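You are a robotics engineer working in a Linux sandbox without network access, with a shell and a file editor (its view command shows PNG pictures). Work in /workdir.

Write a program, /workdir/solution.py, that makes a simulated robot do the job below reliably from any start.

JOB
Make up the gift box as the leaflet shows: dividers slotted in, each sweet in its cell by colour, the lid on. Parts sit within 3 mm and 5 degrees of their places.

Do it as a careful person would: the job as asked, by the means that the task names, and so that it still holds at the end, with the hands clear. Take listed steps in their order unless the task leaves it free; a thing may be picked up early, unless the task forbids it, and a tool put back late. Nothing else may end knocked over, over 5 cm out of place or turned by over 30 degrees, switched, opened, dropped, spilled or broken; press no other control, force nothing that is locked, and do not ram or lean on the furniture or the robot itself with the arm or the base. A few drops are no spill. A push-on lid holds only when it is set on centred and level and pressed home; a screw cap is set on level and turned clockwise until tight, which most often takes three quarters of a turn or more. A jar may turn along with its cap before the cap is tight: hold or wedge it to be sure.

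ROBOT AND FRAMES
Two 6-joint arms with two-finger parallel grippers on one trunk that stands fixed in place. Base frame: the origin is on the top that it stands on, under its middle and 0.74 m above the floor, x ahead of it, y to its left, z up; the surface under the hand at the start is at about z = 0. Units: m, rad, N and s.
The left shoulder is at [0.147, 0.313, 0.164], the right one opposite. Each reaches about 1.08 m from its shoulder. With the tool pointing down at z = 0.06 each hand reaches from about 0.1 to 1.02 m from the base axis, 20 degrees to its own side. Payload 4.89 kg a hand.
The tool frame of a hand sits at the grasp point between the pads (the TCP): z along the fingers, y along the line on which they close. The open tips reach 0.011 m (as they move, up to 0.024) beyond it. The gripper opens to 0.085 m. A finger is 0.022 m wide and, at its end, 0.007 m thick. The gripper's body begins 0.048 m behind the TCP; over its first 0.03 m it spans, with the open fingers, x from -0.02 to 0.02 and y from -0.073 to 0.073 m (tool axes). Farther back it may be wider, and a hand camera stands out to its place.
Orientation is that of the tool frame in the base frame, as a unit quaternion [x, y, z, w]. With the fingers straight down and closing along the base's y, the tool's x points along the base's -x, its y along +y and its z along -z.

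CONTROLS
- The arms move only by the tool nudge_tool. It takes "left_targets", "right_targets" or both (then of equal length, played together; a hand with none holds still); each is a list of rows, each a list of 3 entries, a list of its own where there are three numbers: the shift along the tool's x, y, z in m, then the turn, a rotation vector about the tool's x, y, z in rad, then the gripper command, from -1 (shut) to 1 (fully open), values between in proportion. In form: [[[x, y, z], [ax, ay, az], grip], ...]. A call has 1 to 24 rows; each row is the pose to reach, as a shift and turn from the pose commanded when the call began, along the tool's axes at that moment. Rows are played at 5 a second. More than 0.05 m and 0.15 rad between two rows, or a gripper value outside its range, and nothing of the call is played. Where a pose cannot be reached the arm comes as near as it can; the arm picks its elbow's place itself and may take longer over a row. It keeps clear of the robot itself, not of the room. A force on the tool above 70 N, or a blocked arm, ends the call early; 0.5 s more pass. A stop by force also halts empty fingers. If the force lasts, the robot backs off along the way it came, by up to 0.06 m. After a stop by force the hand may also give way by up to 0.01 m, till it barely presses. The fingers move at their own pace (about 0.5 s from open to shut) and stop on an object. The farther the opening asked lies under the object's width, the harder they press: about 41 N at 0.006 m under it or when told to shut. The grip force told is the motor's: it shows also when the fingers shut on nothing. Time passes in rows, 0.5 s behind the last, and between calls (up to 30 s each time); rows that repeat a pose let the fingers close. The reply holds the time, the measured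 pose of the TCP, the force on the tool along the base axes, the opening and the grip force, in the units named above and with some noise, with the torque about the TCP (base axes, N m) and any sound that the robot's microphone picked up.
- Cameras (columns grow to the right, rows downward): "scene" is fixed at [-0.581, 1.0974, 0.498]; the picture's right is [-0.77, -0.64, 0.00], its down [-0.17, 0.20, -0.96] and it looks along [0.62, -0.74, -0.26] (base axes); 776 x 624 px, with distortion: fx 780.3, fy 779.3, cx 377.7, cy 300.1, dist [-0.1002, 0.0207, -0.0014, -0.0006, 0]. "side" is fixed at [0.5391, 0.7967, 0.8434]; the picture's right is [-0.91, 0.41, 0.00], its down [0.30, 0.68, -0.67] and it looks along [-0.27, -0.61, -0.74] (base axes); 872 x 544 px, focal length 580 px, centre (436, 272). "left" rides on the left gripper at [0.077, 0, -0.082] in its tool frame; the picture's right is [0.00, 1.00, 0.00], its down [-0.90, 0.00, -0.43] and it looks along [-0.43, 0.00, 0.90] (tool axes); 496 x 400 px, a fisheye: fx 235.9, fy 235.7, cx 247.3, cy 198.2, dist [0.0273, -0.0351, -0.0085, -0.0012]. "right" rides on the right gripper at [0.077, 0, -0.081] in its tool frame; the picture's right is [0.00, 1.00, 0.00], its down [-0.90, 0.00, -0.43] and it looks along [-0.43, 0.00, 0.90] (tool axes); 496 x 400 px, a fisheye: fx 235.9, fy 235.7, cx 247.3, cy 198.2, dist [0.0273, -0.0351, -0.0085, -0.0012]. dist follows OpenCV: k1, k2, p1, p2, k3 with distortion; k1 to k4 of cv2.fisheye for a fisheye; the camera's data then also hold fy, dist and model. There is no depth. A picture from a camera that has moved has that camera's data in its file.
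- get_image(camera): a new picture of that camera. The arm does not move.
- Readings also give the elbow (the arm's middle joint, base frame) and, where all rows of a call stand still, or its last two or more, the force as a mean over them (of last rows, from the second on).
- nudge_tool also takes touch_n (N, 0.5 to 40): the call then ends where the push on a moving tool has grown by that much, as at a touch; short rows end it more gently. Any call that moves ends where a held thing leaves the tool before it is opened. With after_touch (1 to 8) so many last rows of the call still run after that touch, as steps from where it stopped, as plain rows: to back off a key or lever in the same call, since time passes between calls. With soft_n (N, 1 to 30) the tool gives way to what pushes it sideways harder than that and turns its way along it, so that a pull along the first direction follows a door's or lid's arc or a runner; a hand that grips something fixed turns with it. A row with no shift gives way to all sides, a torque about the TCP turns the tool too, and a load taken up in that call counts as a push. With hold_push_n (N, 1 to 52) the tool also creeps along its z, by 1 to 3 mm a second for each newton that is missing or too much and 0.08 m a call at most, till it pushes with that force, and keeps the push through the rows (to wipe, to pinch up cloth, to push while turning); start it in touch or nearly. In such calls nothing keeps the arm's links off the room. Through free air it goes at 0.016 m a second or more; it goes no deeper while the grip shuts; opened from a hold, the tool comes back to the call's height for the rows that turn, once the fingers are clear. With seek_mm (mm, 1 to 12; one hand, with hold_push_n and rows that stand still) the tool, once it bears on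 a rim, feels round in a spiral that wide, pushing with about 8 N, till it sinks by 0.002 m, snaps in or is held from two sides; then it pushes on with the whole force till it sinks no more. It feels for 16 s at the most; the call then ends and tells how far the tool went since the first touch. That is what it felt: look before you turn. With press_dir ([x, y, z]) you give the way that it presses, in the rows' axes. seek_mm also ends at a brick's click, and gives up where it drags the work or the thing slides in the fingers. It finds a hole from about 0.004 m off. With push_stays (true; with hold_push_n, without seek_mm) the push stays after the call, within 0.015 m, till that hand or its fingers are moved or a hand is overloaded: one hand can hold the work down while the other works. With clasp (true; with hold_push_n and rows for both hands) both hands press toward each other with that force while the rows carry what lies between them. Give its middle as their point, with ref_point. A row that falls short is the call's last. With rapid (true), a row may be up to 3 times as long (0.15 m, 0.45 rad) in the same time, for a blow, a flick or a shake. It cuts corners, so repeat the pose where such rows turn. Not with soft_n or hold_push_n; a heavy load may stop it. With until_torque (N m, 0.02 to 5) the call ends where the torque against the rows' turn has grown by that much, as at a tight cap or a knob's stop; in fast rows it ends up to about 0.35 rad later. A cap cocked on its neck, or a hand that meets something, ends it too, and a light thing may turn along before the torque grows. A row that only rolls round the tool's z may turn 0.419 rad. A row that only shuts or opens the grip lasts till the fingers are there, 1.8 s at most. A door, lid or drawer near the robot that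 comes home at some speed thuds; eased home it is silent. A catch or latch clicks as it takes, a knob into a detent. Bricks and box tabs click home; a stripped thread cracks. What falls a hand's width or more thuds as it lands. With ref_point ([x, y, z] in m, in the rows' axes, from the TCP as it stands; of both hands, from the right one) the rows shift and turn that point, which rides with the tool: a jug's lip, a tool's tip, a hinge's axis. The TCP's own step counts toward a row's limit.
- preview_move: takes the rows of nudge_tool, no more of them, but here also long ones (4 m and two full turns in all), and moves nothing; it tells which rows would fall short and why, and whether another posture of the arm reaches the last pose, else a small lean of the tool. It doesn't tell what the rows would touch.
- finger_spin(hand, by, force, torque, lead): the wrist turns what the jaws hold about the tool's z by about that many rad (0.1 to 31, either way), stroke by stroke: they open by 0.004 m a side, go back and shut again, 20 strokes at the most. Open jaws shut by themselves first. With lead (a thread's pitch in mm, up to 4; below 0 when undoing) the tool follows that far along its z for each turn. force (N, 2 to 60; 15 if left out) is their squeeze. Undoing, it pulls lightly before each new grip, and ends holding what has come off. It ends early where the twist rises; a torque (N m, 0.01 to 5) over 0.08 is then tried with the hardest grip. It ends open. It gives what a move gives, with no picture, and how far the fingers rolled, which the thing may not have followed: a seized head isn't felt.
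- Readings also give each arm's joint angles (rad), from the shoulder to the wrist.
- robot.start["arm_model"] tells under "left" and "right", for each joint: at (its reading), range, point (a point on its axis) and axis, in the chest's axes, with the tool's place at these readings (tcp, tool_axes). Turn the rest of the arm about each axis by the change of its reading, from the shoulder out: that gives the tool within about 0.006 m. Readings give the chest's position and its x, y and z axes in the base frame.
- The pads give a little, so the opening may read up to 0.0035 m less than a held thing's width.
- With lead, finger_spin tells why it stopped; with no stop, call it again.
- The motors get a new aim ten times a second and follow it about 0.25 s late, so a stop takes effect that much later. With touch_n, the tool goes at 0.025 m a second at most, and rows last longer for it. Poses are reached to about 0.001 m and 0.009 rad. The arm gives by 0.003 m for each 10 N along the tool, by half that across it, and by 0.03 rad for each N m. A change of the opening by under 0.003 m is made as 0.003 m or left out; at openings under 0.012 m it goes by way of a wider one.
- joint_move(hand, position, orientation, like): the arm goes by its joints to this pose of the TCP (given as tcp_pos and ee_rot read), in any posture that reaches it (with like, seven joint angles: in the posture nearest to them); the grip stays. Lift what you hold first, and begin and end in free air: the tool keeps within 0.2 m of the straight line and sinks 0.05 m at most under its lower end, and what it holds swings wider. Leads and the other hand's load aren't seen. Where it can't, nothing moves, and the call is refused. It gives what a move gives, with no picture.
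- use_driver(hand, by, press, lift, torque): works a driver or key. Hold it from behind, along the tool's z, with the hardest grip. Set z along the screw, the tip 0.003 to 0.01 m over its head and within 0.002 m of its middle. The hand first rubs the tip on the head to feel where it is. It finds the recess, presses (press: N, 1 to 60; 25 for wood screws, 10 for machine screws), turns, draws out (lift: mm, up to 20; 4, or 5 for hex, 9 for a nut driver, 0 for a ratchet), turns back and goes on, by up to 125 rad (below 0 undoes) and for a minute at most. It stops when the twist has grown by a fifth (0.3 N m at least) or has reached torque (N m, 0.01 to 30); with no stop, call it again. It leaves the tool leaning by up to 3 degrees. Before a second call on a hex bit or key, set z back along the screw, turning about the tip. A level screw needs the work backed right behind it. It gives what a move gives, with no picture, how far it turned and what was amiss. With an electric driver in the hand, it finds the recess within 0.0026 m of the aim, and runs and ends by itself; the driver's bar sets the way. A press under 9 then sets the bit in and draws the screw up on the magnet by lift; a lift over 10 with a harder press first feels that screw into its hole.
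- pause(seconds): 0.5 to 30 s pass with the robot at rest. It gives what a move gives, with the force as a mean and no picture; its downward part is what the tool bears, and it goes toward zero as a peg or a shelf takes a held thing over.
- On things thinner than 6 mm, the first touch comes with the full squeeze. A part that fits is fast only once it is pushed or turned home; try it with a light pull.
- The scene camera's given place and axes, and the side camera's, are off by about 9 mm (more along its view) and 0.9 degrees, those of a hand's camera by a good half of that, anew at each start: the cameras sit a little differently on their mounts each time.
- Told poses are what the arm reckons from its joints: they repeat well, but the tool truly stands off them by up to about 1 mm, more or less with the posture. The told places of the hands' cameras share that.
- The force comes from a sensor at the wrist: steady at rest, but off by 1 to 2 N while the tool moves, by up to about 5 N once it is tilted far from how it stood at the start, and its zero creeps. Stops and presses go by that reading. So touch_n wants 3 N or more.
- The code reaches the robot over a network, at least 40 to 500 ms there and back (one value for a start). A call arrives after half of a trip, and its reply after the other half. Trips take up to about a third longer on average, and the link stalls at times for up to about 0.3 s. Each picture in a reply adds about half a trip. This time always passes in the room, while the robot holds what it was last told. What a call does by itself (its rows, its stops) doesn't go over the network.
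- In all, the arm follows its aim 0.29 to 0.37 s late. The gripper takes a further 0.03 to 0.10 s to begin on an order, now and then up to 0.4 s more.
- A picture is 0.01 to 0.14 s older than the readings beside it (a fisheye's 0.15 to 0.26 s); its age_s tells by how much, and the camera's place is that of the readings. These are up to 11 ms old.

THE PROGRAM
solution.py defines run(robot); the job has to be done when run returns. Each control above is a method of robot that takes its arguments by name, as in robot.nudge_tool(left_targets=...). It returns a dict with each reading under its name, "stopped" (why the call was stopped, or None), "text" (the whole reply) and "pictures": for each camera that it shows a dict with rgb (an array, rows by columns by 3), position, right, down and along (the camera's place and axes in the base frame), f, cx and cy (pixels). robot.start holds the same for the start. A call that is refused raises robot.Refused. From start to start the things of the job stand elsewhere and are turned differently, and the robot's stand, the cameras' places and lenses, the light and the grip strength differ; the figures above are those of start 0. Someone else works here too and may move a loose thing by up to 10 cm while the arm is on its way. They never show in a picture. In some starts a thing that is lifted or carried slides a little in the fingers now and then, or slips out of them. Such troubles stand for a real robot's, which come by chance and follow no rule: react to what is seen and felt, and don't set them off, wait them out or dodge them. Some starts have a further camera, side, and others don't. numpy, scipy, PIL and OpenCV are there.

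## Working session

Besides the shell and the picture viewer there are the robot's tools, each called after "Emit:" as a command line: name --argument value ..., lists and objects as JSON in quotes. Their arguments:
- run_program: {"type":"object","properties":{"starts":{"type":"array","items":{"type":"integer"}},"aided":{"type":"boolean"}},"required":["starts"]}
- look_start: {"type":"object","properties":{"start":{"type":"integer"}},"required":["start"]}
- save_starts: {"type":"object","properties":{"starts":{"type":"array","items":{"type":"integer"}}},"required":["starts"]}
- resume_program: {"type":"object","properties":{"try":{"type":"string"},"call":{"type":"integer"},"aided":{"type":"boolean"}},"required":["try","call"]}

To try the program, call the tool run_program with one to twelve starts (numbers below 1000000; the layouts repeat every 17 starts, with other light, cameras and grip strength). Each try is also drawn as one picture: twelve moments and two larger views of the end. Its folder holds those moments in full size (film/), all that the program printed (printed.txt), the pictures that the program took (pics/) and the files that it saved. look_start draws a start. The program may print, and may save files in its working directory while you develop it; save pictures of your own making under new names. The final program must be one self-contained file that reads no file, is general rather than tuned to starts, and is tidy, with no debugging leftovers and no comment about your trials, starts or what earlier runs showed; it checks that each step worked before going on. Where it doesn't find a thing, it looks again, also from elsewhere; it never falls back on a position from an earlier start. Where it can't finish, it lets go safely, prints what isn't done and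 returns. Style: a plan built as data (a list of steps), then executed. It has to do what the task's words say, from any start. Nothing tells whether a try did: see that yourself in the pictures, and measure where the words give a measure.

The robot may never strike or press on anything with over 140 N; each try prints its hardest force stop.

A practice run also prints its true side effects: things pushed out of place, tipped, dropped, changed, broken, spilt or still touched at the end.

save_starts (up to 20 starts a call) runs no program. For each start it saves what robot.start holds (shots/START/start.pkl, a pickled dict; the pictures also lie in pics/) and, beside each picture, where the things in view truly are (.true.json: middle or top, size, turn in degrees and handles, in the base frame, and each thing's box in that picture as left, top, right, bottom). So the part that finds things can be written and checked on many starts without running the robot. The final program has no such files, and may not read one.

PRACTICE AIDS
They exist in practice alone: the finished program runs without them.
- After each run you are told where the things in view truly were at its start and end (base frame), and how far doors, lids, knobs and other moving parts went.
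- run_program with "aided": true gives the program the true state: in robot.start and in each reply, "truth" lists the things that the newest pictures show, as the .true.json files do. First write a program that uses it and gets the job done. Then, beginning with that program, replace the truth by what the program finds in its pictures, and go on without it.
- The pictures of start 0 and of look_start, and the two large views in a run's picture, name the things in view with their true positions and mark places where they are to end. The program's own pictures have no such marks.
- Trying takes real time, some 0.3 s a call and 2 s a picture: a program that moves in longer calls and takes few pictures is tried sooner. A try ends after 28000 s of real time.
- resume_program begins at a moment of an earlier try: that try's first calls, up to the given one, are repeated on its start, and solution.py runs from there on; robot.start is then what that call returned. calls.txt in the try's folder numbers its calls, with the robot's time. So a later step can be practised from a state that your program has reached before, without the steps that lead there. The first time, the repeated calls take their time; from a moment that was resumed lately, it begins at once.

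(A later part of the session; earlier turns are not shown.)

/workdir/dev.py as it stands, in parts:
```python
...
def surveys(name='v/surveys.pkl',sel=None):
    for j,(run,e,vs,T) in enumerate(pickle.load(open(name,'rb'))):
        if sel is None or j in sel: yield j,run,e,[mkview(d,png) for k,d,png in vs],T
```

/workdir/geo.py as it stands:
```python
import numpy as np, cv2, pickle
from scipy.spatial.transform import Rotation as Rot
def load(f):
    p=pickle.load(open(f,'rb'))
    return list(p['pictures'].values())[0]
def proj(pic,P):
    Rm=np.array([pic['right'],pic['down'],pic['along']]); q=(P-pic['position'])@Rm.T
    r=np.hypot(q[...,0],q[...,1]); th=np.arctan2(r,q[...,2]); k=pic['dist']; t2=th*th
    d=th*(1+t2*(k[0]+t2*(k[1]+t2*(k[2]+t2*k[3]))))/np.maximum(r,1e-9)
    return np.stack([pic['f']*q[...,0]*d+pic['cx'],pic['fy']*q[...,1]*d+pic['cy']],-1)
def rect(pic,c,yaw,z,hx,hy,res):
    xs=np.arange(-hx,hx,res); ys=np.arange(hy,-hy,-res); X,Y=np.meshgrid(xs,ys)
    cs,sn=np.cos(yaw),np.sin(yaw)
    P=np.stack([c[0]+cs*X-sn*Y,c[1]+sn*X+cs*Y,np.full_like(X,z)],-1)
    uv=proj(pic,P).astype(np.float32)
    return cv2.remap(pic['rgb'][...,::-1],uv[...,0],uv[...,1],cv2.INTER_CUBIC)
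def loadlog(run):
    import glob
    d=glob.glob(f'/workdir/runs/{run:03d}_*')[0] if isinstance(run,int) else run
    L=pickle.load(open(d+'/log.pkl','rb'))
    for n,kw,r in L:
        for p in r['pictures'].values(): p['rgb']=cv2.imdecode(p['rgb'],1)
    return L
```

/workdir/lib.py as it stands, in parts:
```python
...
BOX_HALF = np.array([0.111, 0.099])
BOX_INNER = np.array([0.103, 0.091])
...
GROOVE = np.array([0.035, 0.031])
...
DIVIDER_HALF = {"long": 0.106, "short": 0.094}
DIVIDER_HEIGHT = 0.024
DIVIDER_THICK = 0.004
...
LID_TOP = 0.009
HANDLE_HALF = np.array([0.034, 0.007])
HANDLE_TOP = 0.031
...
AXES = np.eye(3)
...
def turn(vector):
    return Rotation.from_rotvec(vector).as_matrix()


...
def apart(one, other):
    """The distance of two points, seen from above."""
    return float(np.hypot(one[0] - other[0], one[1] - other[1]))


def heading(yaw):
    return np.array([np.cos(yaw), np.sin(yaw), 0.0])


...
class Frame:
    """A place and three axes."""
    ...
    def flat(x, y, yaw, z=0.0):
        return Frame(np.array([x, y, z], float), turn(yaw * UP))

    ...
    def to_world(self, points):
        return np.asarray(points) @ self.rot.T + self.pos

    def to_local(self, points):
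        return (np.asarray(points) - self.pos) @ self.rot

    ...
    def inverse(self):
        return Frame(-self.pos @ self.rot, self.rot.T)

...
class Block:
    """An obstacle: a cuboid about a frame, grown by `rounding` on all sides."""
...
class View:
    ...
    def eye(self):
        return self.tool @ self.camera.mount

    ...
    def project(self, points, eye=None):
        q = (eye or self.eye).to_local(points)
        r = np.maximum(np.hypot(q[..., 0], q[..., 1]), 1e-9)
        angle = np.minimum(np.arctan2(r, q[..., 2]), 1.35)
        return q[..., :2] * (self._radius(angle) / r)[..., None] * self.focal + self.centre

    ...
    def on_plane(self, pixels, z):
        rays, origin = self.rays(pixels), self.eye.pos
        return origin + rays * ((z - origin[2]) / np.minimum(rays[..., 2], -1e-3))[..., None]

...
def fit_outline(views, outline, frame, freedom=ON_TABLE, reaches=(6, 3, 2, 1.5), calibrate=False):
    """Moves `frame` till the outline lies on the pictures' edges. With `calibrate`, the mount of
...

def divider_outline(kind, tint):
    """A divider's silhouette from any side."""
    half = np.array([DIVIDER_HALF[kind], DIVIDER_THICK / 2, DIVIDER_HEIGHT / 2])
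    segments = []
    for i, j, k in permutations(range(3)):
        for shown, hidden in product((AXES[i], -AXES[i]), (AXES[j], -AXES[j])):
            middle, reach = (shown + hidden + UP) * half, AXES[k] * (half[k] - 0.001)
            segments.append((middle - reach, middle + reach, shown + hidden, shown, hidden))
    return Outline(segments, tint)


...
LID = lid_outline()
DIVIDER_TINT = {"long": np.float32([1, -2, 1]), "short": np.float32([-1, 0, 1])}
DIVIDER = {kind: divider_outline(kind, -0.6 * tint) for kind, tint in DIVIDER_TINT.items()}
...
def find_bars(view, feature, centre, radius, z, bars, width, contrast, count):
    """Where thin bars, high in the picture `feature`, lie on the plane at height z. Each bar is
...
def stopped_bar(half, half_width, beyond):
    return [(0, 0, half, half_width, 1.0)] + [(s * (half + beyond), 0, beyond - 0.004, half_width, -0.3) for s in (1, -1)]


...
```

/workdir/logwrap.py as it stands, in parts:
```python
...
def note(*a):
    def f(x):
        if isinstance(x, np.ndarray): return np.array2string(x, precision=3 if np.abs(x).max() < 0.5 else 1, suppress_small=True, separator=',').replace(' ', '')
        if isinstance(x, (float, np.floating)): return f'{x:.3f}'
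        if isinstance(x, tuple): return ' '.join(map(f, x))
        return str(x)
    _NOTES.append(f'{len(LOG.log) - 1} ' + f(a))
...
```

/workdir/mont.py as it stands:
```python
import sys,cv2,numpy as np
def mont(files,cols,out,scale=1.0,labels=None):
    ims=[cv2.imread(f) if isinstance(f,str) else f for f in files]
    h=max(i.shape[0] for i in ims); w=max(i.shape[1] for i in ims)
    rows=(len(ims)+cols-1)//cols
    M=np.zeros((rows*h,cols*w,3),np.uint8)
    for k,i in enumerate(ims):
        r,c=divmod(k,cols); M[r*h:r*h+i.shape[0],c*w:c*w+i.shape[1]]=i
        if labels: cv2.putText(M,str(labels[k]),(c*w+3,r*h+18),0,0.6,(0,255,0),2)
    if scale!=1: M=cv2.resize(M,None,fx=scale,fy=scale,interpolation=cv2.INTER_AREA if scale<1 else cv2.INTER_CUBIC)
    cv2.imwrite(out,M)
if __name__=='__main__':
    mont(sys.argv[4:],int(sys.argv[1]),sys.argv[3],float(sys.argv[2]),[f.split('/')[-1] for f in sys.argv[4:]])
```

View /workdir/v/a.png

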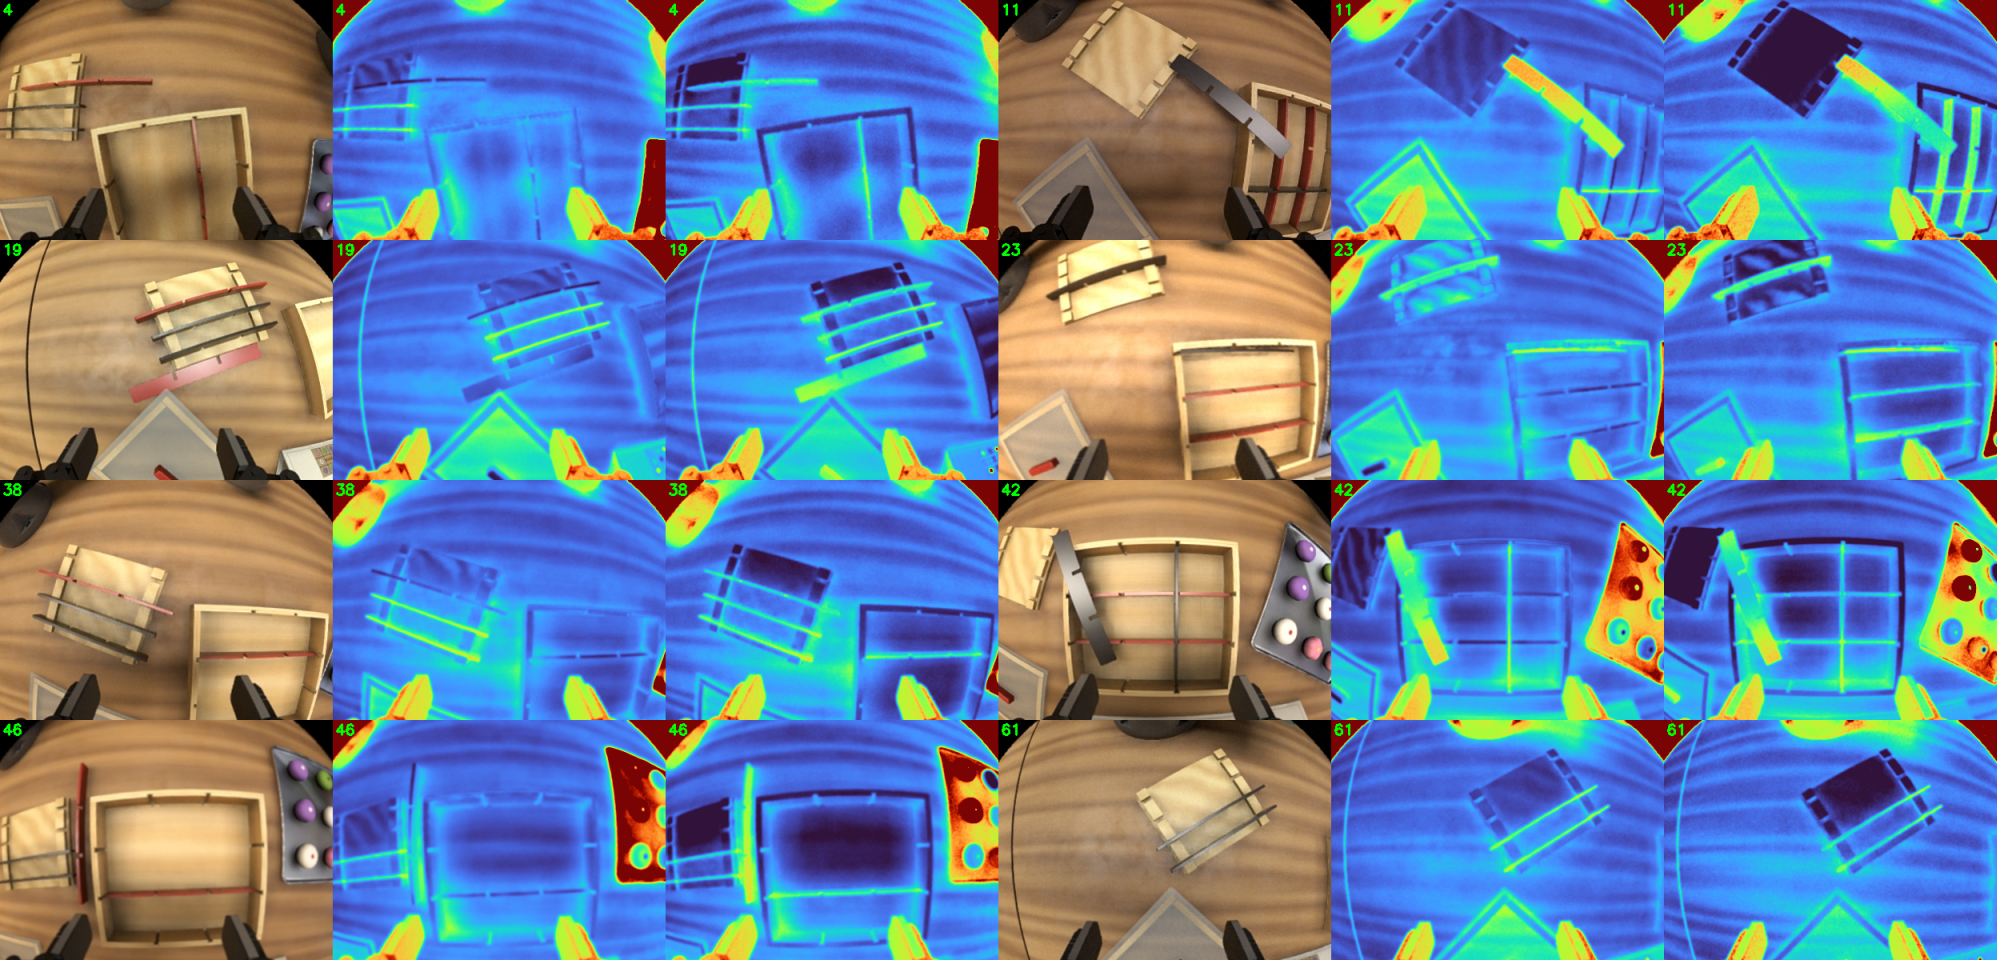

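```bash
cd /workdir && cp src/c_stray.py v/c_stray_old.py && cat > src/c_stray.py <<'E'


# ---------------------------------------------------------------- dividers and a lid that have fallen

ANY_WAY = (0.01, 0.01, 0.01, 0.3, 0.1, 0.1)
DIVIDER_MIDDLE = Frame.flat(0, 0, 0, DIVIDER_HEIGHT / 2)
CORNERS = np.array(list(product((1, -1), repeat=3)))


def paint_map(view, kind):
    """How much each pixel stands out from the wood in the colour of this kind of divider: 0 at its edge."""
    if kind == "long":
        level = view.log @ DIVIDER_TINT[kind] / 0.3
    else:
        red, _, blue = (view.rgb / np.median(view.rgb[view.clear], 0)).transpose(2, 0, 1)
        level = -np.log(np.maximum(2 * red - blue, 0) + 0.05) / 0.5
    level = cv2.GaussianBlur(level.astype(np.float32), (0, 0), 0.7)
    return view.clear * (cv2.morphologyEx(level, cv2.MORPH_TOPHAT, np.ones((45, 45))) - 1)


def sample(view, image, points):
    pixels = view.project(points).astype(np.float32).reshape(len(points), -1, 2)
    return cv2.remap(image, pixels[..., 0], pixels[..., 1], cv2.INTER_LINEAR).reshape(points.shape[:-1])


def blank_out(views, maps, middle, half):
    """Takes a known bar out of the maps."""
    ticks = np.linspace(-half[0], half[0], 9)
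    for view, image in zip(views, maps):
        for x in (ticks[1:] + ticks[:-1]) / 2:
            corners = middle.to_world(CORNERS * (half / [8, 1, 1] + 0.001) + x * AXES[0])
            cv2.fillConvexPoly(image, cv2.convexHull(np.rint(view.project(corners)).astype(np.int32)), -0.2)


def bar_frames(guesses):
    """Middles and axes of bars, each given by its two ends and its roll."""
    x, y, z = (guesses[:, 3:6] - guesses[:, :3]).T
    angles = np.c_[np.arctan2(y, x), -np.arctan2(z, np.hypot(x, y)), guesses[:, 6]]
    return (guesses[:, :3] + guesses[:, 3:6]) / 2, Rotation.from_euler("ZYX", angles).as_matrix()


def cover(views, maps, half, guesses):
    """For each guess: the width of the bar that is painted less that which is not, and its whole width."""
    middles, axes = bar_frames(guesses)
    spine = middles[:, None] + np.linspace(-0.98, 0.98, 26)[:, None] * half[0] * axes[:, None, :, 0]
    gain, whole = -np.maximum(np.abs(axes[:, 2]) @ half - middles[:, 2], 0), 0
    for view, image in zip(views, maps):
        across = np.cross(view.eye.pos - middles, axes[:, :, 0])
        across /= np.linalg.norm(across, axis=1, keepdims=True)
        width = np.abs(np.einsum("ni,nij->nj", across, axes)) @ half
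        offsets = np.linspace(-0.8, 0.8, 5)[:, None] * (width[:, None] * across)[:, None]
        gain = gain + width * sample(view, image, spine[:, :, None] + offsets[:, None]).mean((1, 2))
        whole = whole + width
    return gain, whole


def trace_bar(views, maps, half, guesses):
    """Breeds the guesses till the bar covers as much paint and as little else as can be."""
    random = np.random.default_rng(0)
    best = guesses[:0]
    for blur in np.geomspace(0.004, 0.0003, 12):
        guesses = np.r_[best, guesses]
        best = guesses[np.argsort(-cover(views, maps, half, guesses)[0])[:25]]
        one, two, three = best[random.integers(len(best), size=(3, 200))]
        guesses = one + 0.5 * (two - three) + random.normal(0, blur / 2, one.shape) * ([1] * 6 + [100])
    return best[0]


def trace_bars(views, maps, half, centre, radius):
    """Frames in the middles of painted bars of this size, the clearest first, from pictures taken from several sides."""
    random = np.random.default_rng(0)
    maps, traced, frames = [np.clip(image, -1, 1) for image in maps], [], []
    for view, image in zip(views, maps):
        for _, bar in find_bars(view, image, centre, radius, 0.03, stopped_bar(half[0], 0.003, 0.012), 0.05, 1.5, 3):
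            ends = bar.to_world([[-half[0], 0, 0.03], [half[0], 0, 0.03]])
            ends = view.on_plane(view.project(ends), random.uniform(0, 0.07, (1500, 2)))
            ends += random.normal(0, 0.003, ends.shape) + random.normal(0, 0.01, (1500, 1, 1)) * bar.rot[:, 0]
            traced.append(trace_bar(views, maps, half, np.c_[ends.reshape(-1, 6), random.uniform(-1, 2.14, 1500)]))
    while traced:
        gains, widths = cover(views, maps, half, np.array(traced))
        best = gains.argmax()
        middle, axes = bar_frames(traced.pop(best)[None])
        note('bar', gains[best] * 1000, gains[best] / widths[best], middle[0] * 1000, axes[0, 2])
        if gains[best] > 0.35 * widths[best]:
            frames.append(Frame(middle[0], axes[0]))
            blank_out(views, maps, frames[-1], half)
    return frames


def notch_side(views, maps, kind, middle):
    """Above zero if the notches open toward the z of the frame in a divider's middle, else below."""
    notch = GROOVE[int(kind == "short")]
    grid = np.meshgrid([0, 0.007, -0.007], [notch, -notch], np.arange(-4, 5) / 1000, [1, -1], [0.005, 0.008, 0.01],
                       indexing="ij")
    points = middle.to_world(np.stack([sum(grid[:3]), 0 * grid[0], grid[3] * grid[4]], -1))
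    depth = 0
    for view, image in zip(views, maps):
        gap, *flanks = sample(view, image, points).mean(-1)
        depth = depth + np.maximum(np.minimum(*flanks) - gap, 0).sum(0)
    upper, lower = depth.max(0)
    return upper - lower


def find_strays(views, kind, centre, radius, known=()):
    """The dividers of this kind but the known ones, however they lie: frames whose z is the side that
    belongs up, each with how plainly the notches tell that side."""
    half = divider_half(kind)
    maps, strays = [paint_map(view, kind) for view in views], []
    for frame in known:
        blank_out(views, maps, frame @ DIVIDER_MIDDLE, half)
    for middle in trace_bars(views, maps, half, centre, radius):
        side = notch_side(views, maps, kind, middle) * {"long": 1, "short": -1}[kind]
        note('stray', kind, side, middle.pos * 1000, middle.rot[2])
        upright = middle @ Frame(np.zeros(3), turn(np.pi * (side < 0) * AXES[0]))
        strays.append((upright @ DIVIDER_MIDDLE.inverse(), abs(side)))
    return strays


def find_fallen_lid(views, centre, radius):
    """The lid, also if it lies on something or leans on it."""
    fits = []
    half = np.array([*HANDLE_HALF, (HANDLE_TOP - LID_TOP) / 2])
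    for bar in trace_bars(views, [paint_map(view, "long") for view in views], half, centre, radius):
        for tilt in [np.zeros(3)] + [0.2 * heading(k * np.pi / 4) for k in range(8)]:
            handle = Frame.flat(*bar.pos[:2], bar.yaw, bar.pos[2]) @ Frame(np.zeros(3), turn(tilt))
            guess = handle @ Frame.flat(0, 0, 0, -(LID_TOP + HANDLE_TOP) / 2)
            fits.append(fit_outline(views, LID, guess, ANY_WAY, (10, 7, 5, 3, 2, 1.5)))
    note('fallen lid', [round(f.support, 2) for f in fits])
    return max((fit for fit in fits if fit.support > 0.5), key=lambda fit: fit.support, default=None)
E
python3 - <<'E'
s=open('src/c_box.py').read()
s=s.replace('''def divider_outline(kind, tint):
    """A divider's silhouette from any side."""
    half = np.array([DIVIDER_HALF[kind], DIVIDER_THICK / 2, DIVIDER_HEIGHT / 2])
    segments = []
''','''def divider_half(kind):
    return np.array([DIVIDER_HALF[kind], DIVIDER_THICK / 2, DIVIDER_HEIGHT / 2])


def divider_outline(kind, tint):
    """A divider's silhouette from any side."""
    half, segments = divider_half(kind), []
''')
open('src/c_box.py','w').write(s)
E
cat src/[a-m]_*.py > lib.py
cat > t.py <<'E'
import sys,time,lib
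from dev import *
N=[]
lib.note=lambda *a: N.append(a)
sel=eval(sys.argv[1]) if len(sys.argv)>1 else None
for j,run,e,W,T in surveys(sel=sel):
    b=[t for t in T if 'wooden' in t['name']]
    box=Frame.flat(*b[0]['centre'][:2],np.radians(b[0]['yaw'])) if b else None
    centre=(W[0].tool.pos+W[1].tool.pos)/2-[0.08,0,0]; t0=time.time(); line=[]
    for kind in ('long','short'):
        D=[t for t in T if t['name']==kind+' divider']
        known=[t for t in D if box and abs(t['centre'][2]-0.018)<0.0011 and np.all(np.abs(box.to_local(t['centre'])[:2])<0.04) and abs(t['tilt']-90)>88]
        rest=[t for t in D if not any(t is k for k in known)]
        N.clear()
        S=find_strays(W,kind,centre,0.17,[Frame.flat(*t['centre'][:2],np.radians(t['yaw']),0.006) for t in known])
        bars=[n for n in N if n[0]=='bar' and n[2]>0.35]; hit=[]
        for (f,ev),bar in zip(S,bars):
            m=f@DIVIDER_MIDDLE
            t=min(rest,key=lambda t:np.linalg.norm(t['centre']-m.pos),default=None)
            if t is None or np.linalg.norm(t['centre']-m.pos)>0.03: line.append(f'{kind[0]} GHOST{np.rint(m.pos*1000).astype(int).tolist()} g{bar[1]:.0f} p{bar[2]:.2f} n{ev:.1f}'); continue
            hit.append(t); d=Frame.flat(0,0,m.yaw).rot.T@(m.pos-t['centre'])*1000
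            tilt=np.degrees(np.arccos(f.rot[2,2]*(1 if kind=='long' else -1)))
            racked=abs(t['tilt']-90)>88 and abs(t['centre'][2]-0.02)<0.0011
            if not racked or abs(tilt-t['tilt'])>12 or np.abs(d).max()>4: line.append(f'{kind[0].upper() if not racked else kind[0]} d{np.rint(d).astype(int).tolist()} t{t["tilt"]}/{tilt:.0f} g{bar[1]:.0f} p{bar[2]:.2f} n{ev:.1f}')
        for t in rest:
            if not any(t is h for h in hit) and apart(t['centre'],centre)<0.15: line.append(f'{kind[0]} MISS {t["centre"]} t{t["tilt"]}')
    print(j,'%.0fs'%(time.time()-t0),' | '.join(line).replace(', ',','),flush=True)
E
OMP_NUM_THREADS=1 python3 t.py "range(0,47)"
```

```text
0 3s L d[-1,-1,0] t101/92 g31 p0.85 n9.4
1 2s l d[-3,5,-2] t0/15 g8 p0.47 n5.8
2 2s 
3 3s l d[-1,4,-1] t0/15 g8 p0.45 n6.3
4 3s L d[-2,2,-1] t4/12 g6 p0.45 n5.4
5 2s 
6 2s S d[-5,2,-4] t176/173 g8 p0.58 n0.7
7 2s 
8 3s L d[-5,0,-2] t94/88 g30 p0.82 n5.6 | s d[4,-2,3] t180/178 g6 p0.42 n0.2
9 2s L d[0,1,1] t0/2 g6 p0.40 n3.5
10 3s S d[0,-1,-1] t90/97 g35 p0.96 n5.1
11 3s S d[0,0,-1] t99/97 g36 p0.98 n6.7
12 3s L d[0,0,0] t89/90 g31 p0.85 n10.5
13 3s L d[-1,0,-2] t79/92 g34 p0.95 n10.2 | s d[-2,-1,5] t179/176 g5 p0.35 n0.0
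14 3s S d[0,1,0] t90/90 g35 p0.97 n7.9 | s d[24,-1,3] t180/179 g6 p0.47 n0.0
15 2s S d[0,1,0] t90/89 g34 p0.96 n7.4 | s d[23,0,3] t180/179 g6 p0.47 n0.1
16 2s S d[0,-1,-2] t89/91 g34 p0.93 n6.2 | s MISS [0.255,-0.24,0.02] t180
17 3s L d[0,0,0] t32/33 g18 p0.80 n6.2 | l MISS [0.275,-0.384,0.02] t0
18 2s L d[0,1,0] t35/36 g20 p0.83 n6.4 | l MISS [0.274,-0.384,0.02] t0 | S d[-1,-1,3] t176/175 g6 p0.48 n0.3
19 3s L d[-1,-1,1] t90/92 g21 p0.58 n4.6 | l MISS [0.272,-0.384,0.02] t0 | S d[0,1,0] t170/174 g8 p0.59 n0.8
20 3s L d[-3,2,0] t0/7 g11 p0.60 n6.6 | s d[6,-1,2] t180/179 g13 p0.53 n0.2
21 2s L d[-2,2,0] t0/5 g12 p0.57 n7.1
22 3s L d[-3,7,-6] t4/7 g17 p0.66 n4.1 | s d[-3,10,-7] t180/120 g25 p0.69 n2.2 | s d[-2,3,-4] t180/175 g14 p0.64 n1.9
23 3s s MISS [0.244,0.022,0.039] t167
24 3s S d[5,5,-7] t167/15 g10 p0.50 n0.1
25 3s S d[2,8,-15] t167/32 g11 p0.37 n0.2
26 3s l GHOST[321,208,71] g11 p0.43 n0.0 | S d[-1,1,-2] t163/163 g8 p0.49 n0.7
27 3s S d[0,1,-1] t163/162 g8 p0.48 n0.4
28 3s L d[1,0,-2] t90/92 g31 p0.84 n6.5 | S d[-1,1,-2] t162/162 g8 p0.48 n1.1
29 2s s d[0,6,-7] t180/175 g13 p0.59 n2.0
30 3s L d[1,0,-1] t90/93 g31 p0.85 n7.2 | s GHOST[420,287,19] g23 p0.63 n0.1 | S d[0,1,-3] t162/161 g10 p0.55 n1.0
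31 3s L d[0,0,0] t90/97 g34 p0.94 n8.1
32 2s l MISS [0.252,-0.403,0.02] t0
33 2s s GHOST[279,57,71] g17 p0.48 n0.0 | s GHOST[311,65,81] g13 p0.35 n0.1
34 2s S d[0,0,4] t180/179 g5 p0.40 n0.1
35 2s s GHOST[281,92,21] g20 p0.54 n0.0
36 3s S d[0,0,-2] t90/96 g32 p0.87 n2.2
37 3s S d[0,1,-2] t122/117 g33 p0.97 n13.2
38 2s l MISS [0.238,-0.224,0.02] t0 | s MISS [0.27,-0.236,0.02] t180
39 3s l GHOST[323,181,69] g9 p0.36 n0.0 | s GHOST[350,158,51] g17 p0.54 n0.0
40 3s l GHOST[317,181,69] g10 p0.38 n0.0 | s GHOST[373,174,65] g16 p0.45 n0.3
41 3s S d[-1,-1,-2] t100/92 g33 p0.91 n3.1
42 3s S d[0,-1,-1] t103/91 g33 p0.90 n8.4
43 3s l MISS [0.297,-0.223,0.012] t0 | s d[-4,4,-5] t180/176 g15 p0.66 n1.7 | s d[-2,3,-5] t180/177 g13 p0.66 n1.8
44 3s L d[0,0,0] t89/94 g30 p0.83 n5.5
45 2s S d[-1,1,-5] t90/100 g35 p0.97 n4.3
46 3s L d[1,0,3] t0/2 g8 p0.50 n2.8 | s MISS [0.37,-0.306,0.02] t180
```

```bash
cd /workdir && python3 - <<'E'
s=open('src/c_stray.py').read()
a=s.index('def paint_map'); b=s.index('def sample')
s=s[:a]+'''def paint_map(view, kind):
    """From -1 to 1: whether each pixel stands out from the wood in the colour of this kind of divider."""
    if kind == "long":
        level = view.log @ DIVIDER_TINT[kind] / KL
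    else:
        red, _, blue = (view.rgb / np.median(view.rgb[view.clear], 0)).transpose(2, 0, 1)
        level = -np.log(np.maximum(2 * red - blue, 0) + 0.05) / KS
    level = cv2.GaussianBlur(level.astype(np.float32), (0, 0), 0.7)
    level = cv2.morphologyEx(level, cv2.MORPH_TOPHAT, np.ones((45, 45)))
    return view.clear * (2 * level / np.maximum(cv2.dilate(level, np.ones((7, 7))), 1) - 1)

KL, KS = 0.5, 0.85
'''+s[b:]
a=s.index('def blank_out'); b=s.index('def bar_frames')
s=s[:a]+'''def mute(views, maps, block, most):
    """Limits what the maps say where they show a block that may hide things."""
    half = np.asarray(block.half)
    for view, image in zip(views, maps):
        mask = np.zeros(image.shape, np.uint8)
        for x in np.linspace(-0.875, 0.875, 8) * half[0]:
            corners = block.frame.to_world(CORNERS * (half / [8, 1, 1] + 0.001) + x * AXES[0])
            cv2.fillConvexPoly(mask, cv2.convexHull(np.rint(view.project(corners)).astype(np.int32)), 1)
        image[mask > 0] = np.clip(image[mask > 0], -0.3, most)


'''+s[b:]
s=s.replace("blank_out(views, maps, frames[-1], half)","mute(views, maps, Block(frames[-1], half), -0.3)")
s=s.replace("maps, traced, frames = [np.clip(image, -1, 1) for image in maps], [], []","maps, traced, frames = [image.copy() for image in maps], [], []")
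s=s.replace("radius, known=()):","radius, known, screens):").replace('''    for frame in known:
        blank_out(views, maps, frame @ DIVIDER_MIDDLE, half)
''','''    for blocks, most in ((screens, 1), (known, -0.3)):
        for block in blocks:
            mute(views, maps, block, most)
''')
s=s.replace('''* {"long": 1, "short": -1}[kind]
''','''* {"long": 1, "short": -1}[kind] + middle.rot[2, 2]
''')
open('src/c_stray.py','w').write(s)
s=open('t.py').read()
s=s.replace("[Frame.flat(*t['centre'][:2],np.radians(t['yaw']),0.006) for t in known])","[Block(Frame.flat(*t['centre'][:2],np.radians(t['yaw']),0.018),divider_half(kind)) for t in known],walls)")
s=s.replace("    centre=","    WL=(BOX_HALF+BOX_INNER)/2; walls=[Block(box@f,(h,0.004,0.023)) for sd in (1,-1) for f,h in ((Frame.flat(0,sd*WL[1],0,0.023),0.111),(Frame.flat(sd*WL[0],0,np.pi/2,0.023),0.099))] if box else []\n    centre=")
open('t.py','w').write(s)
E
cat src/[a-m]_*.py > lib.py; OMP_NUM_THREADS=1 python3 t.py "[1,3,4,6,8,9,13,14,16,17,18,19,20,22,23,24,25,26,28,32,33,34,35,36,38,39,41,43,45,46,54,57,59,61,63,65]"
```

```text
1 3s l d[-2,5,-2] t0/15 g6 p0.39 n6.5
3 3s l d[-1,4,-1] t0/15 g6 p0.39 n6.8
4 3s L d[-2,2,-1] t4/12 g5 p0.41 n5.1
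6 3s S d[-7,2,-5] t176/173 g8 p0.58 n1.9
8 3s L d[0,0,-2] t94/90 g27 p0.75 n4.9
9 3s L d[0,1,1] t0/1 g5 p0.37 n4.0
13 3s L d[-1,0,-2] t79/76 g28 p0.81 n7.1
14 3s S d[1,1,0] t90/91 g27 p0.76 n4.9
16 3s S d[0,-1,-3] t89/90 g28 p0.77 n4.3 | s d[-4,0,-3] t180/177 g6 p0.36 n1.9
17 3s L d[-1,0,1] t32/31 g14 p0.62 n5.0 | l MISS [0.275,-0.384,0.02] t0
18 3s L d[-1,1,0] t35/32 g15 p0.67 n5.3 | l MISS [0.274,-0.384,0.02] t0 | S d[0,-1,2] t176/174 g6 p0.43 n1.3
19 3s L d[-1,-1,1] t90/89 g21 p0.57 n4.0 | l MISS [0.272,-0.384,0.02] t0 | S d[0,1,-1] t170/174 g7 p0.51 n2.0
20 3s L d[-4,2,0] t0/8 g8 p0.47 n5.8 | s d[5,-2,2] t180/177 g13 p0.54 n2.0
22 3s L d[4,7,-7] t4/8 g9 p0.39 n2.8 | s d[-3,12,-9] t180/116 g19 p0.53 n2.2 | s d[-3,3,-5] t180/176 g13 p0.60 n2.8
23 3s S d[2,10,-16] t167/153 g10 p0.37 n1.0
24 3s l GHOST[255,204,70] g10 p0.37 n0.8 | S d[-2,5,-8] t167/165 g10 p0.50 n1.2
25 3s S d[2,8,-19] t167/143 g12 p0.37 n0.7
26 3s S d[-1,1,-3] t163/162 g9 p0.48 n2.1
28 3s L d[1,0,-4] t90/83 g25 p0.70 n4.9 | S d[1,1,-3] t162/162 g8 p0.48 n1.8
32 2s l MISS [0.252,-0.403,0.02] t0
33 2s s GHOST[333,88,54] g15 p0.41 n0.3
34 2s S d[1,0,2] t180/179 g5 p0.36 n1.4
35 3s 
36 3s S d[1,-1,-4] t90/92 g26 p0.71 n1.4
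38 3s l MISS [0.238,-0.224,0.02] t0 | s MISS [0.27,-0.236,0.02] t180
39 3s 
41 3s S d[-1,-1,-4] t100/90 g27 p0.74 n2.8
43 3s L d[-2,1,1] t0/7 g5 p0.39 n3.9 | s d[-3,3,-5] t180/176 g13 p0.60 n2.5 | s d[-3,3,-5] t180/176 g12 p0.60 n2.5
45 2s S d[-1,1,-8] t90/107 g27 p0.75 n1.7
46 3s L d[1,0,3] t0/2 g7 p0.47 n3.8 | s MISS [0.37,-0.306,0.02] t180
54 2s S d[1,1,0] t176/176 g6 p0.49 n1.4
57 2s S d[0,0,-1] t180/178 g6 p0.47 n1.7
59 2s l MISS [0.211,-0.373,0.02] t0
61 3s 
63 2s S d[0,0,-1] t175/176 g7 p0.45 n2.2
65 2s 
```

```bash
cd /workdir && python3 - <<'E'
s=open('src/c_stray.py').read()
s=s.replace('''    """For each guess: the width of the bar that is painted less that which is not, and its whole width."""''','''    """For each guess of a bar: how much more paint than wood it covers in the maps."""''')
s=s.replace("    gain, whole = -np.maximum(np.abs(axes[:, 2]) @ half - middles[:, 2], 0), 0\n","    gain = -np.maximum(np.abs(axes[:, 2]) @ half - middles[:, 2], 0)\n")
s=s.replace("        whole = whole + width\n    return gain, whole","    return gain")
s=s.replace("cover(views, maps, half, guesses)[0])","cover(views, maps, half, guesses))")
a=s.index("    while traced:"); b=s.index("def notch_side")
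s=s[:a]+'''    while traced:
        middles, axes = bar_frames(traced.pop(cover(views, maps, half, np.array(traced)).argmax())[None])
        middle = Frame(middles[0], axes[0])
        spine = middle.to_world(np.linspace(-0.98, 0.98, 40)[:, None] * half[0] * AXES[0])
        shares = np.sort([np.mean(sample(view, image, spine) > 0.1) for view, image in zip(views, maps)])
        note('bar', shares, shares.mean(), middle.pos * 1000, middle.rot[2])
        if shares.mean() > 0.55:
            frames.append(middle)
            mute(views, maps, Block(middle, half), -0.3)
    return frames


'''+s[b:]
open('src/c_stray.py','w').write(s)
s=open('t.py').read()
s=s.replace("n[2]>0.35","n[2]>0.55").replace("g{bar[1]:.0f} p{bar[2]:.2f}","{np.rint(bar[1]*10).astype(int).tolist()}")
s=s.replace("            m=f@DIVIDER_MIDDLE\n","            m0=f@DIVIDER_MIDDLE; fit=fit_outline(W,DIVIDER[kind],f,ANY_WAY,(3,2,1.5)); f=fit.frame; m=f@DIVIDER_MIDDLE\n")
s=s.replace("n{ev:.1f}","n{ev:.1f} e{fit.support:.2f}").replace("d{np.rint(d).astype(int).tolist()}","d{np.rint(Frame.flat(0,0,m.yaw).rot.T@(m0.pos-t[\"centre\"])*1000).astype(int).tolist()}{np.rint(d).astype(int).tolist()}")
open('t.py','w').write(s)
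E
cat src/[a-m]_*.py > lib.py; OMP_NUM_THREADS=1 python3 t.py "[1,4,6,8,9,13,14,16,17,19,20,22,23,24,25,26,28,32,33,34,35,36,38,39,41,43,45,46,54,59,61,63,65]"
```

```text
1 3s l d[-2,5,-2][-1,6,-1] t0/23 [9,9,10] n6.5 e0.55 | s d[-2,2,-3][-1,2,-4] t180/174 [10,10,10] n2.4 e0.57
4 3s L d[-2,2,-1][-2,2,-2] t4/10 [7,10,10] n5.1 e0.53
6 3s l d[-1,4,-3][-1,4,-2] t0/13 [9,10,10] n4.3 e0.55 | S d[-7,2,-5][-3,2,-3] t176/174 [10,10,10] n1.9 e0.55
8 3s L d[0,0,-2][0,0,0] t94/99 [10,10,10] n4.9 e0.92 | s d[4,0,2][3,0,4] t180/178 [10,10,10] n1.0 e0.77 | s d[4,-2,3][5,-2,4] t180/176 [10,10,10] n1.0 e0.65 | s GHOST[405,-252,5] [8,10,10] n0.8 e0.63
9 3s L d[0,1,1][1,1,0] t0/2 [9,10,10] n4.0 e0.71 | s GHOST[299,-94,22] [6,7,8] n0.3 e0.24 | s GHOST[390,-242,60] [2,8,10] n0.8 e0.36
13 3s L d[-1,0,-2][-1,0,1] t79/76 [10,10,10] n7.1 e0.94 | s GHOST[458,-326,5] [6,7,9] n1.0 e0.76
14 3s S d[1,1,0][0,1,-1] t90/91 [10,10,10] n4.9 e0.96 | s d[24,-1,1][23,-2,5] t180/176 [9,9,9] n1.1 e0.62 | s GHOST[459,-326,4] [6,7,8] n0.9 e0.77
16 3s S d[0,-1,-3][1,0,0] t89/90 [10,10,10] n4.3 e0.88 | s GHOST[382,-285,5] [6,9,10] n0.9 e0.78
17 3s L d[-1,0,1][0,0,1] t32/36 [8,10,10] n5.0 e0.89 | s d[1,-1,2][0,-1,5] t180/176 [10,10,10] n1.3 e0.81 | s GHOST[471,-378,6] [2,8,9] n0.8 e0.85
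19 3s L d[-1,-1,1][-1,0,2] t90/75 [8,10,10] n4.0 e0.88 | S d[0,1,-1][0,0,-1] t170/170 [10,10,10] n2.0 e0.81 | s GHOST[477,-370,12] [2,8,8] n1.0 e0.78
20 3s L d[-4,2,0][-2,1,-1] t0/2 [9,10,10] n5.8 e0.73 | s GHOST[165,-127,67] [3,4,10] n1.0 e0.24 | s GHOST[233,19,47] [8,9,10] n0.8 e0.71
22 3s L d[4,7,-7][-2,2,-1] t4/6 [8,8,10] n2.8 e0.68 | s d[-4,12,-9][-3,8,-2] t180/121 [10,10,10] n2.2 e0.48 | s GHOST[233,20,46] [5,10,10] n1.1 e0.71
23 3s l GHOST[249,212,62] [3,4,10] n0.0 e0.26 | S d[2,10,-16][3,10,-15] t167/150 [3,6,10] n1.0 e0.47 | s d[22,-11,16][8,1,-2] t180/170 [2,8,10] n1.0 e0.59
24 3s l GHOST[254,194,76] [4,4,10] n0.8 e0.30 | S d[-2,5,-8][-3,5,-7] t167/168 [10,10,10] n1.2 e0.44
25 3s S d[2,8,-19][-2,8,-18] t167/149 [3,8,10] n0.7 e0.37
26 3s S d[-1,1,-3][-1,0,0] t163/163 [10,10,10] n2.1 e0.76
28 3s L d[1,0,-4][0,0,0] t90/81 [8,10,10] n4.9 e0.64 | S d[1,1,-3][-1,0,-1] t162/162 [6,10,10] n1.8 e0.70
32 2s s GHOST[397,-460,4] [7,9,9] n1.0 e0.87
33 2s s GHOST[333,97,45] [6,8,10] n0.3 e0.14
34 3s S d[1,0,2][2,-1,3] t180/173 [10,10,10] n1.4 e0.66 | s GHOST[397,-435,6] [7,10,10] n0.9 e0.83 | s GHOST[489,-342,11] [2,7,9] n1.0 e0.65
35 3s 
36 3s S d[1,-1,-4][1,-1,0] t90/90 [9,9,10] n1.4 e0.84
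38 3s s d[0,0,3][0,0,5] t180/175 [10,10,10] n1.0 e0.76 | s GHOST[417,-255,3] [6,8,8] n0.9 e0.64
39 3s l d[24,-3,7][21,-3,3] t0/1 [5,8,9] n1.1 e0.72 | s GHOST[366,147,86] [4,7,9] n0.5 e0.09
41 3s S d[-1,-1,-4][-1,-1,0] t100/105 [10,10,10] n2.8 e0.73
43 3s L d[-2,1,1][-1,1,-1] t0/5 [8,10,10] n3.9 e0.84 | s GHOST[410,-280,6] [5,8,9] n1.0 e0.76
45 2s S d[-1,1,-8][-1,1,-3] t90/109 [10,10,10] n1.7 e0.75 | s GHOST[407,-305,5] [7,8,10] n1.1 e0.74
46 3s L d[1,0,3][0,1,4] t0/5 [10,10,10] n3.8 e0.70 | s GHOST[348,-190,27] [4,8,8] n0.3 e0.34 | s d[26,-1,-3][19,-1,-3] t180/172 [4,8,9] n1.0 e0.71
54 2s S d[1,1,0][-1,1,2] t176/176 [10,10,10] n1.4 e0.83
59 3s 
61 3s s GHOST[439,-327,5] [5,8,9] n0.9 e0.86
63 2s S d[0,0,-1][0,-1,2] t175/176 [10,10,10] n2.2 e0.74 | s GHOST[439,-327,6] [4,8,9] n0.9 e0.84
65 2s s GHOST[438,-327,6] [4,8,9] n0.8 e0.84
```

```bash
cd /workdir && python3 - <<'E'
s=open('src/c_stray.py').read()
a=s.index("def bar_frames"); b=s.index("def notch_side")
s=s[:a]+'''def bar_frames(guesses):
    """Middles and axes of bars, each given by its two ends and its roll."""
    x, y, z = (guesses[:, 3:6] - guesses[:, :3]).T
    angles = np.c_[np.arctan2(y, x), -np.arctan2(z, np.hypot(x, y)), guesses[:, 6]]
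    return (guesses[:, :3] + guesses[:, 3:6]) / 2, Rotation.from_euler("ZYX", angles).as_matrix()


def cover(views, maps, half, guesses):
    """For each guess of a bar: how much more paint than wood it covers in the maps, less what lies beyond its ends."""
    middles, axes = bar_frames(guesses)
    ticks = np.r_[np.linspace(0.002 - half[0], half[0] - 0.002, 24), half[0] + 0.005, -half[0] - 0.005]
    spine = middles[:, None] + ticks[:, None] * axes[:, None, :, 0]
    gain = -24 * np.maximum(np.abs(axes[:, 2]) @ half - middles[:, 2], 0)
    for view, image in zip(views, maps):
        across = np.cross(view.eye.pos - middles, axes[:, :, 0])
        across /= np.linalg.norm(across, axis=1, keepdims=True)
        width = np.abs(np.einsum("ni,nij->nj", across, axes)) @ half
        offsets = np.linspace(-0.8, 0.8, 5)[:, None] * (width[:, None] * across)[:, None]
        gain += width * (sample(view, image, spine[:, :, None] + offsets[:, None]).mean(2) @ np.r_[[1] * 24, -1, -1])
    return gain


def breed(score, guesses, spreads):
    """The guess of a bar with the best score, after mixing the good ones with less and less spread."""
    random, best = np.random.default_rng(0), guesses[:0]
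    for spread in spreads:
        guesses = np.r_[best, guesses]
        best = guesses[np.argsort(-score(guesses))[:20]]
        one, two, three = best[random.integers(len(best), size=(3, 150))]
        guesses = one + 0.5 * (two - three) + random.normal(0, spread, one.shape) * ([1] * 6 + [100])
    return best[0]


def trace_bars(views, maps, half, centre, radius):
    """Painted bars of this size, from pictures taken from several sides: for each the share of
    its length that shows, and a frame in its middle."""
    random, traced, bars = np.random.default_rng(0), [], []
    maps, ridges = [image.copy() for image in maps], [cv2.GaussianBlur(image, (0, 0), 2.5) for image in maps]
    for view, image in zip(views, maps):
        for _, bar in find_bars(view, image, centre, radius, 0.03, stopped_bar(half[0], 0.003, 0.012), 0.05, 1.5, 4):
            ends = bar.to_world([[-half[0], 0, 0.03], [half[0], 0, 0.03]])
            ends = view.on_plane(view.project(ends), random.uniform(0, 0.07, (800, 2)))
            ends += random.normal(0, 0.002, ends.shape) + random.normal(0, 0.01, (800, 1, 1)) * bar.rot[:, 0]
            wire = breed(lambda guesses: cover(views, ridges, half * [1, 0, 0] + 0.001, guesses * ([1] * 6 + [0])),
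                         np.c_[ends.reshape(-1, 6), np.zeros(800)], [0.002] * 6)
            guesses = np.c_[random.normal(wire[:6], 0.0015, (300, 6)), random.uniform(-1, np.pi - 1, 300)]
            traced.append(breed(partial(cover, views, maps, half), guesses, np.geomspace(0.0015, 0.0002, 9)))
    while traced:
        middles, axes = bar_frames(traced.pop(cover(views, maps, half, np.array(traced)).argmax())[None])
        middle = Frame(middles[0], axes[0])
        spine = middle.to_world(np.linspace(-0.98, 0.98, 40)[:, None] * half[0] * AXES[0])
        shares = np.sort([np.mean(sample(view, image, spine) > 0.1) for view, image in zip(views, maps)])
        note('bar', shares, shares.mean(), middle.pos * 1000, middle.rot[2])
        if shares.mean() > 0.55:
            bars.append((shares.mean(), middle))
            mute(views, maps, Block(middle, half), -0.3)
    return bars


'''+s[b:]
s=s.replace("for middle in trace_bars(views, maps","for share, middle in trace_bars(views, maps").replace("for bar in trace_bars","for _, bar in trace_bars")
open('src/c_stray.py','w').write(s)
s=open('t.py').read()
s=s.replace("if t is None or np.linalg.norm(t['centre']-m.pos)>0.03: line","if t is None or np.linalg.norm(t['centre']-m.pos)>0.03:\n                if bar[2]<0.8: continue\n                line")
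open('t.py','w').write(s)
E
cat src/[a-m]_*.py > lib.py; OMP_NUM_THREADS=1 python3 t.py "[1,4,6,8,9,13,14,16,17,19,20,22,23,24,25,26,28,32,33,34,35,36,38,39,41,43,45,46,54,59,61,63,65]"
```

```text
1 3s 
4 3s L d[-5,2,0][-2,2,-2] t4/10 [8,10,10] n5.5 e0.53
6 3s l d[1,4,-3][-1,4,-2] t0/13 [8,10,10] n5.3 e0.55 | S d[-5,2,-5][-3,2,-3] t176/174 [10,10,10] n1.9 e0.56
8 3s L d[-1,0,-2][0,0,0] t94/99 [10,10,10] n4.7 e0.92 | s d[10,-2,3][7,-2,4] t180/176 [9,10,10] n0.9 e0.61 | s d[4,0,3][3,0,4] t180/178 [10,10,10] n1.0 e0.77 | s GHOST[405,-252,5] [8,10,10] n0.8 e0.61
9 3s L d[1,1,1][1,1,0] t0/2 [9,10,10] n3.9 e0.70
13 4s L d[-2,0,-1][-1,0,1] t79/76 [10,10,10] n7.3 e0.94
14 3s S d[0,1,0][0,1,-1] t90/91 [10,10,10] n4.9 e0.96 | s d[26,-1,1][28,-2,5] t180/176 [8,8,9] n1.0 e0.61
16 3s S d[-1,0,-3][1,0,0] t89/90 [10,10,10] n4.2 e0.87
17 4s L d[-1,0,1][0,0,1] t32/36 [8,10,10] n5.0 e0.88 | l d[0,0,5][0,1,4] t0/10 [10,10,10] n4.2 e0.75 | s d[0,-1,3][0,-1,5] t180/176 [10,10,10] n1.3 e0.80
19 4s L d[0,0,0][-1,0,2] t90/75 [8,10,10] n4.0 e0.89 | S d[0,1,0][0,0,-1] t170/170 [10,10,10] n2.0 e0.81
20 4s L d[-1,1,0][-2,1,0] t0/4 [9,10,10] n5.7 e0.71 | s GHOST[233,19,47] [7,9,10] n0.8 e0.70
22 3s L d[2,3,-2][-2,2,-1] t4/6 [6,8,10] n4.5 e0.69 | s d[-2,10,-6][-3,7,0] t180/125 [10,10,10] n2.5 e0.53 | s GHOST[233,20,46] [6,9,10] n1.0 e0.71
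23 3s S d[0,7,-7][0,9,-12] t167/153 [6,10,10] n1.1 e0.40 | s d[12,2,-4][13,-4,5] t180/120 [3,9,10] n0.4 e0.54
24 3s S d[-1,6,-8][-3,5,-7] t167/168 [9,10,10] n1.2 e0.44 | s d[13,-4,5][-4,6,-10] t180/122 [2,9,10] n0.3 e0.60
25 4s S d[-3,5,-7][-1,8,-16] t167/149 [7,8,10] n1.1 e0.40
26 3s S d[-1,0,-3][-1,0,0] t163/163 [10,10,10] n2.1 e0.76
28 3s L d[0,0,-2][0,0,0] t90/80 [8,10,10] n5.7 e0.64 | S d[-1,1,-2][-1,0,-1] t162/162 [6,10,10] n1.9 e0.69
32 3s s GHOST[397,-461,4] [7,9,10] n1.0 e0.86
33 3s s GHOST[334,116,21] [8,8,10] n0.0 e0.13
34 3s S d[0,0,4][2,-1,4] t180/174 [10,10,10] n1.4 e0.69 | s GHOST[397,-431,6] [7,10,10] n1.1 e0.84
35 4s s GHOST[327,93,41] [8,9,9] n0.1 e0.14
36 3s S d[1,-1,-3][1,-1,0] t90/89 [9,9,10] n1.1 e0.84
38 3s l d[-1,-1,7][-1,-1,16] t0/7 [10,10,10] n3.4 e0.71 | s d[-1,0,4][0,0,5] t180/175 [10,10,10] n1.0 e0.76 | s d[-1,-1,4][0,-2,7] t180/173 [10,10,10] n1.4 e0.57
39 3s 
41 4s S d[-1,-1,-4][-1,-1,0] t100/104 [10,10,10] n3.0 e0.73
43 4s L d[-2,1,3][-1,1,-1] t0/5 [8,10,10] n4.0 e0.85 | s GHOST[409,-283,6] [6,8,10] n1.1 e0.74
45 3s S d[-1,1,-5][-1,1,-2] t90/93 [10,10,10] n2.3 e0.75
46 3s L d[0,0,4][0,1,4] t0/5 [10,10,10] n3.8 e0.71 | s MISS [0.37,-0.306,0.02] t180
54 2s S d[0,1,1][-1,1,2] t176/176 [10,10,10] n1.4 e0.83
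59 3s 
61 3s 
63 2s S d[0,0,1][0,-1,2] t175/176 [10,10,10] n2.1 e0.75
65 2s 
```

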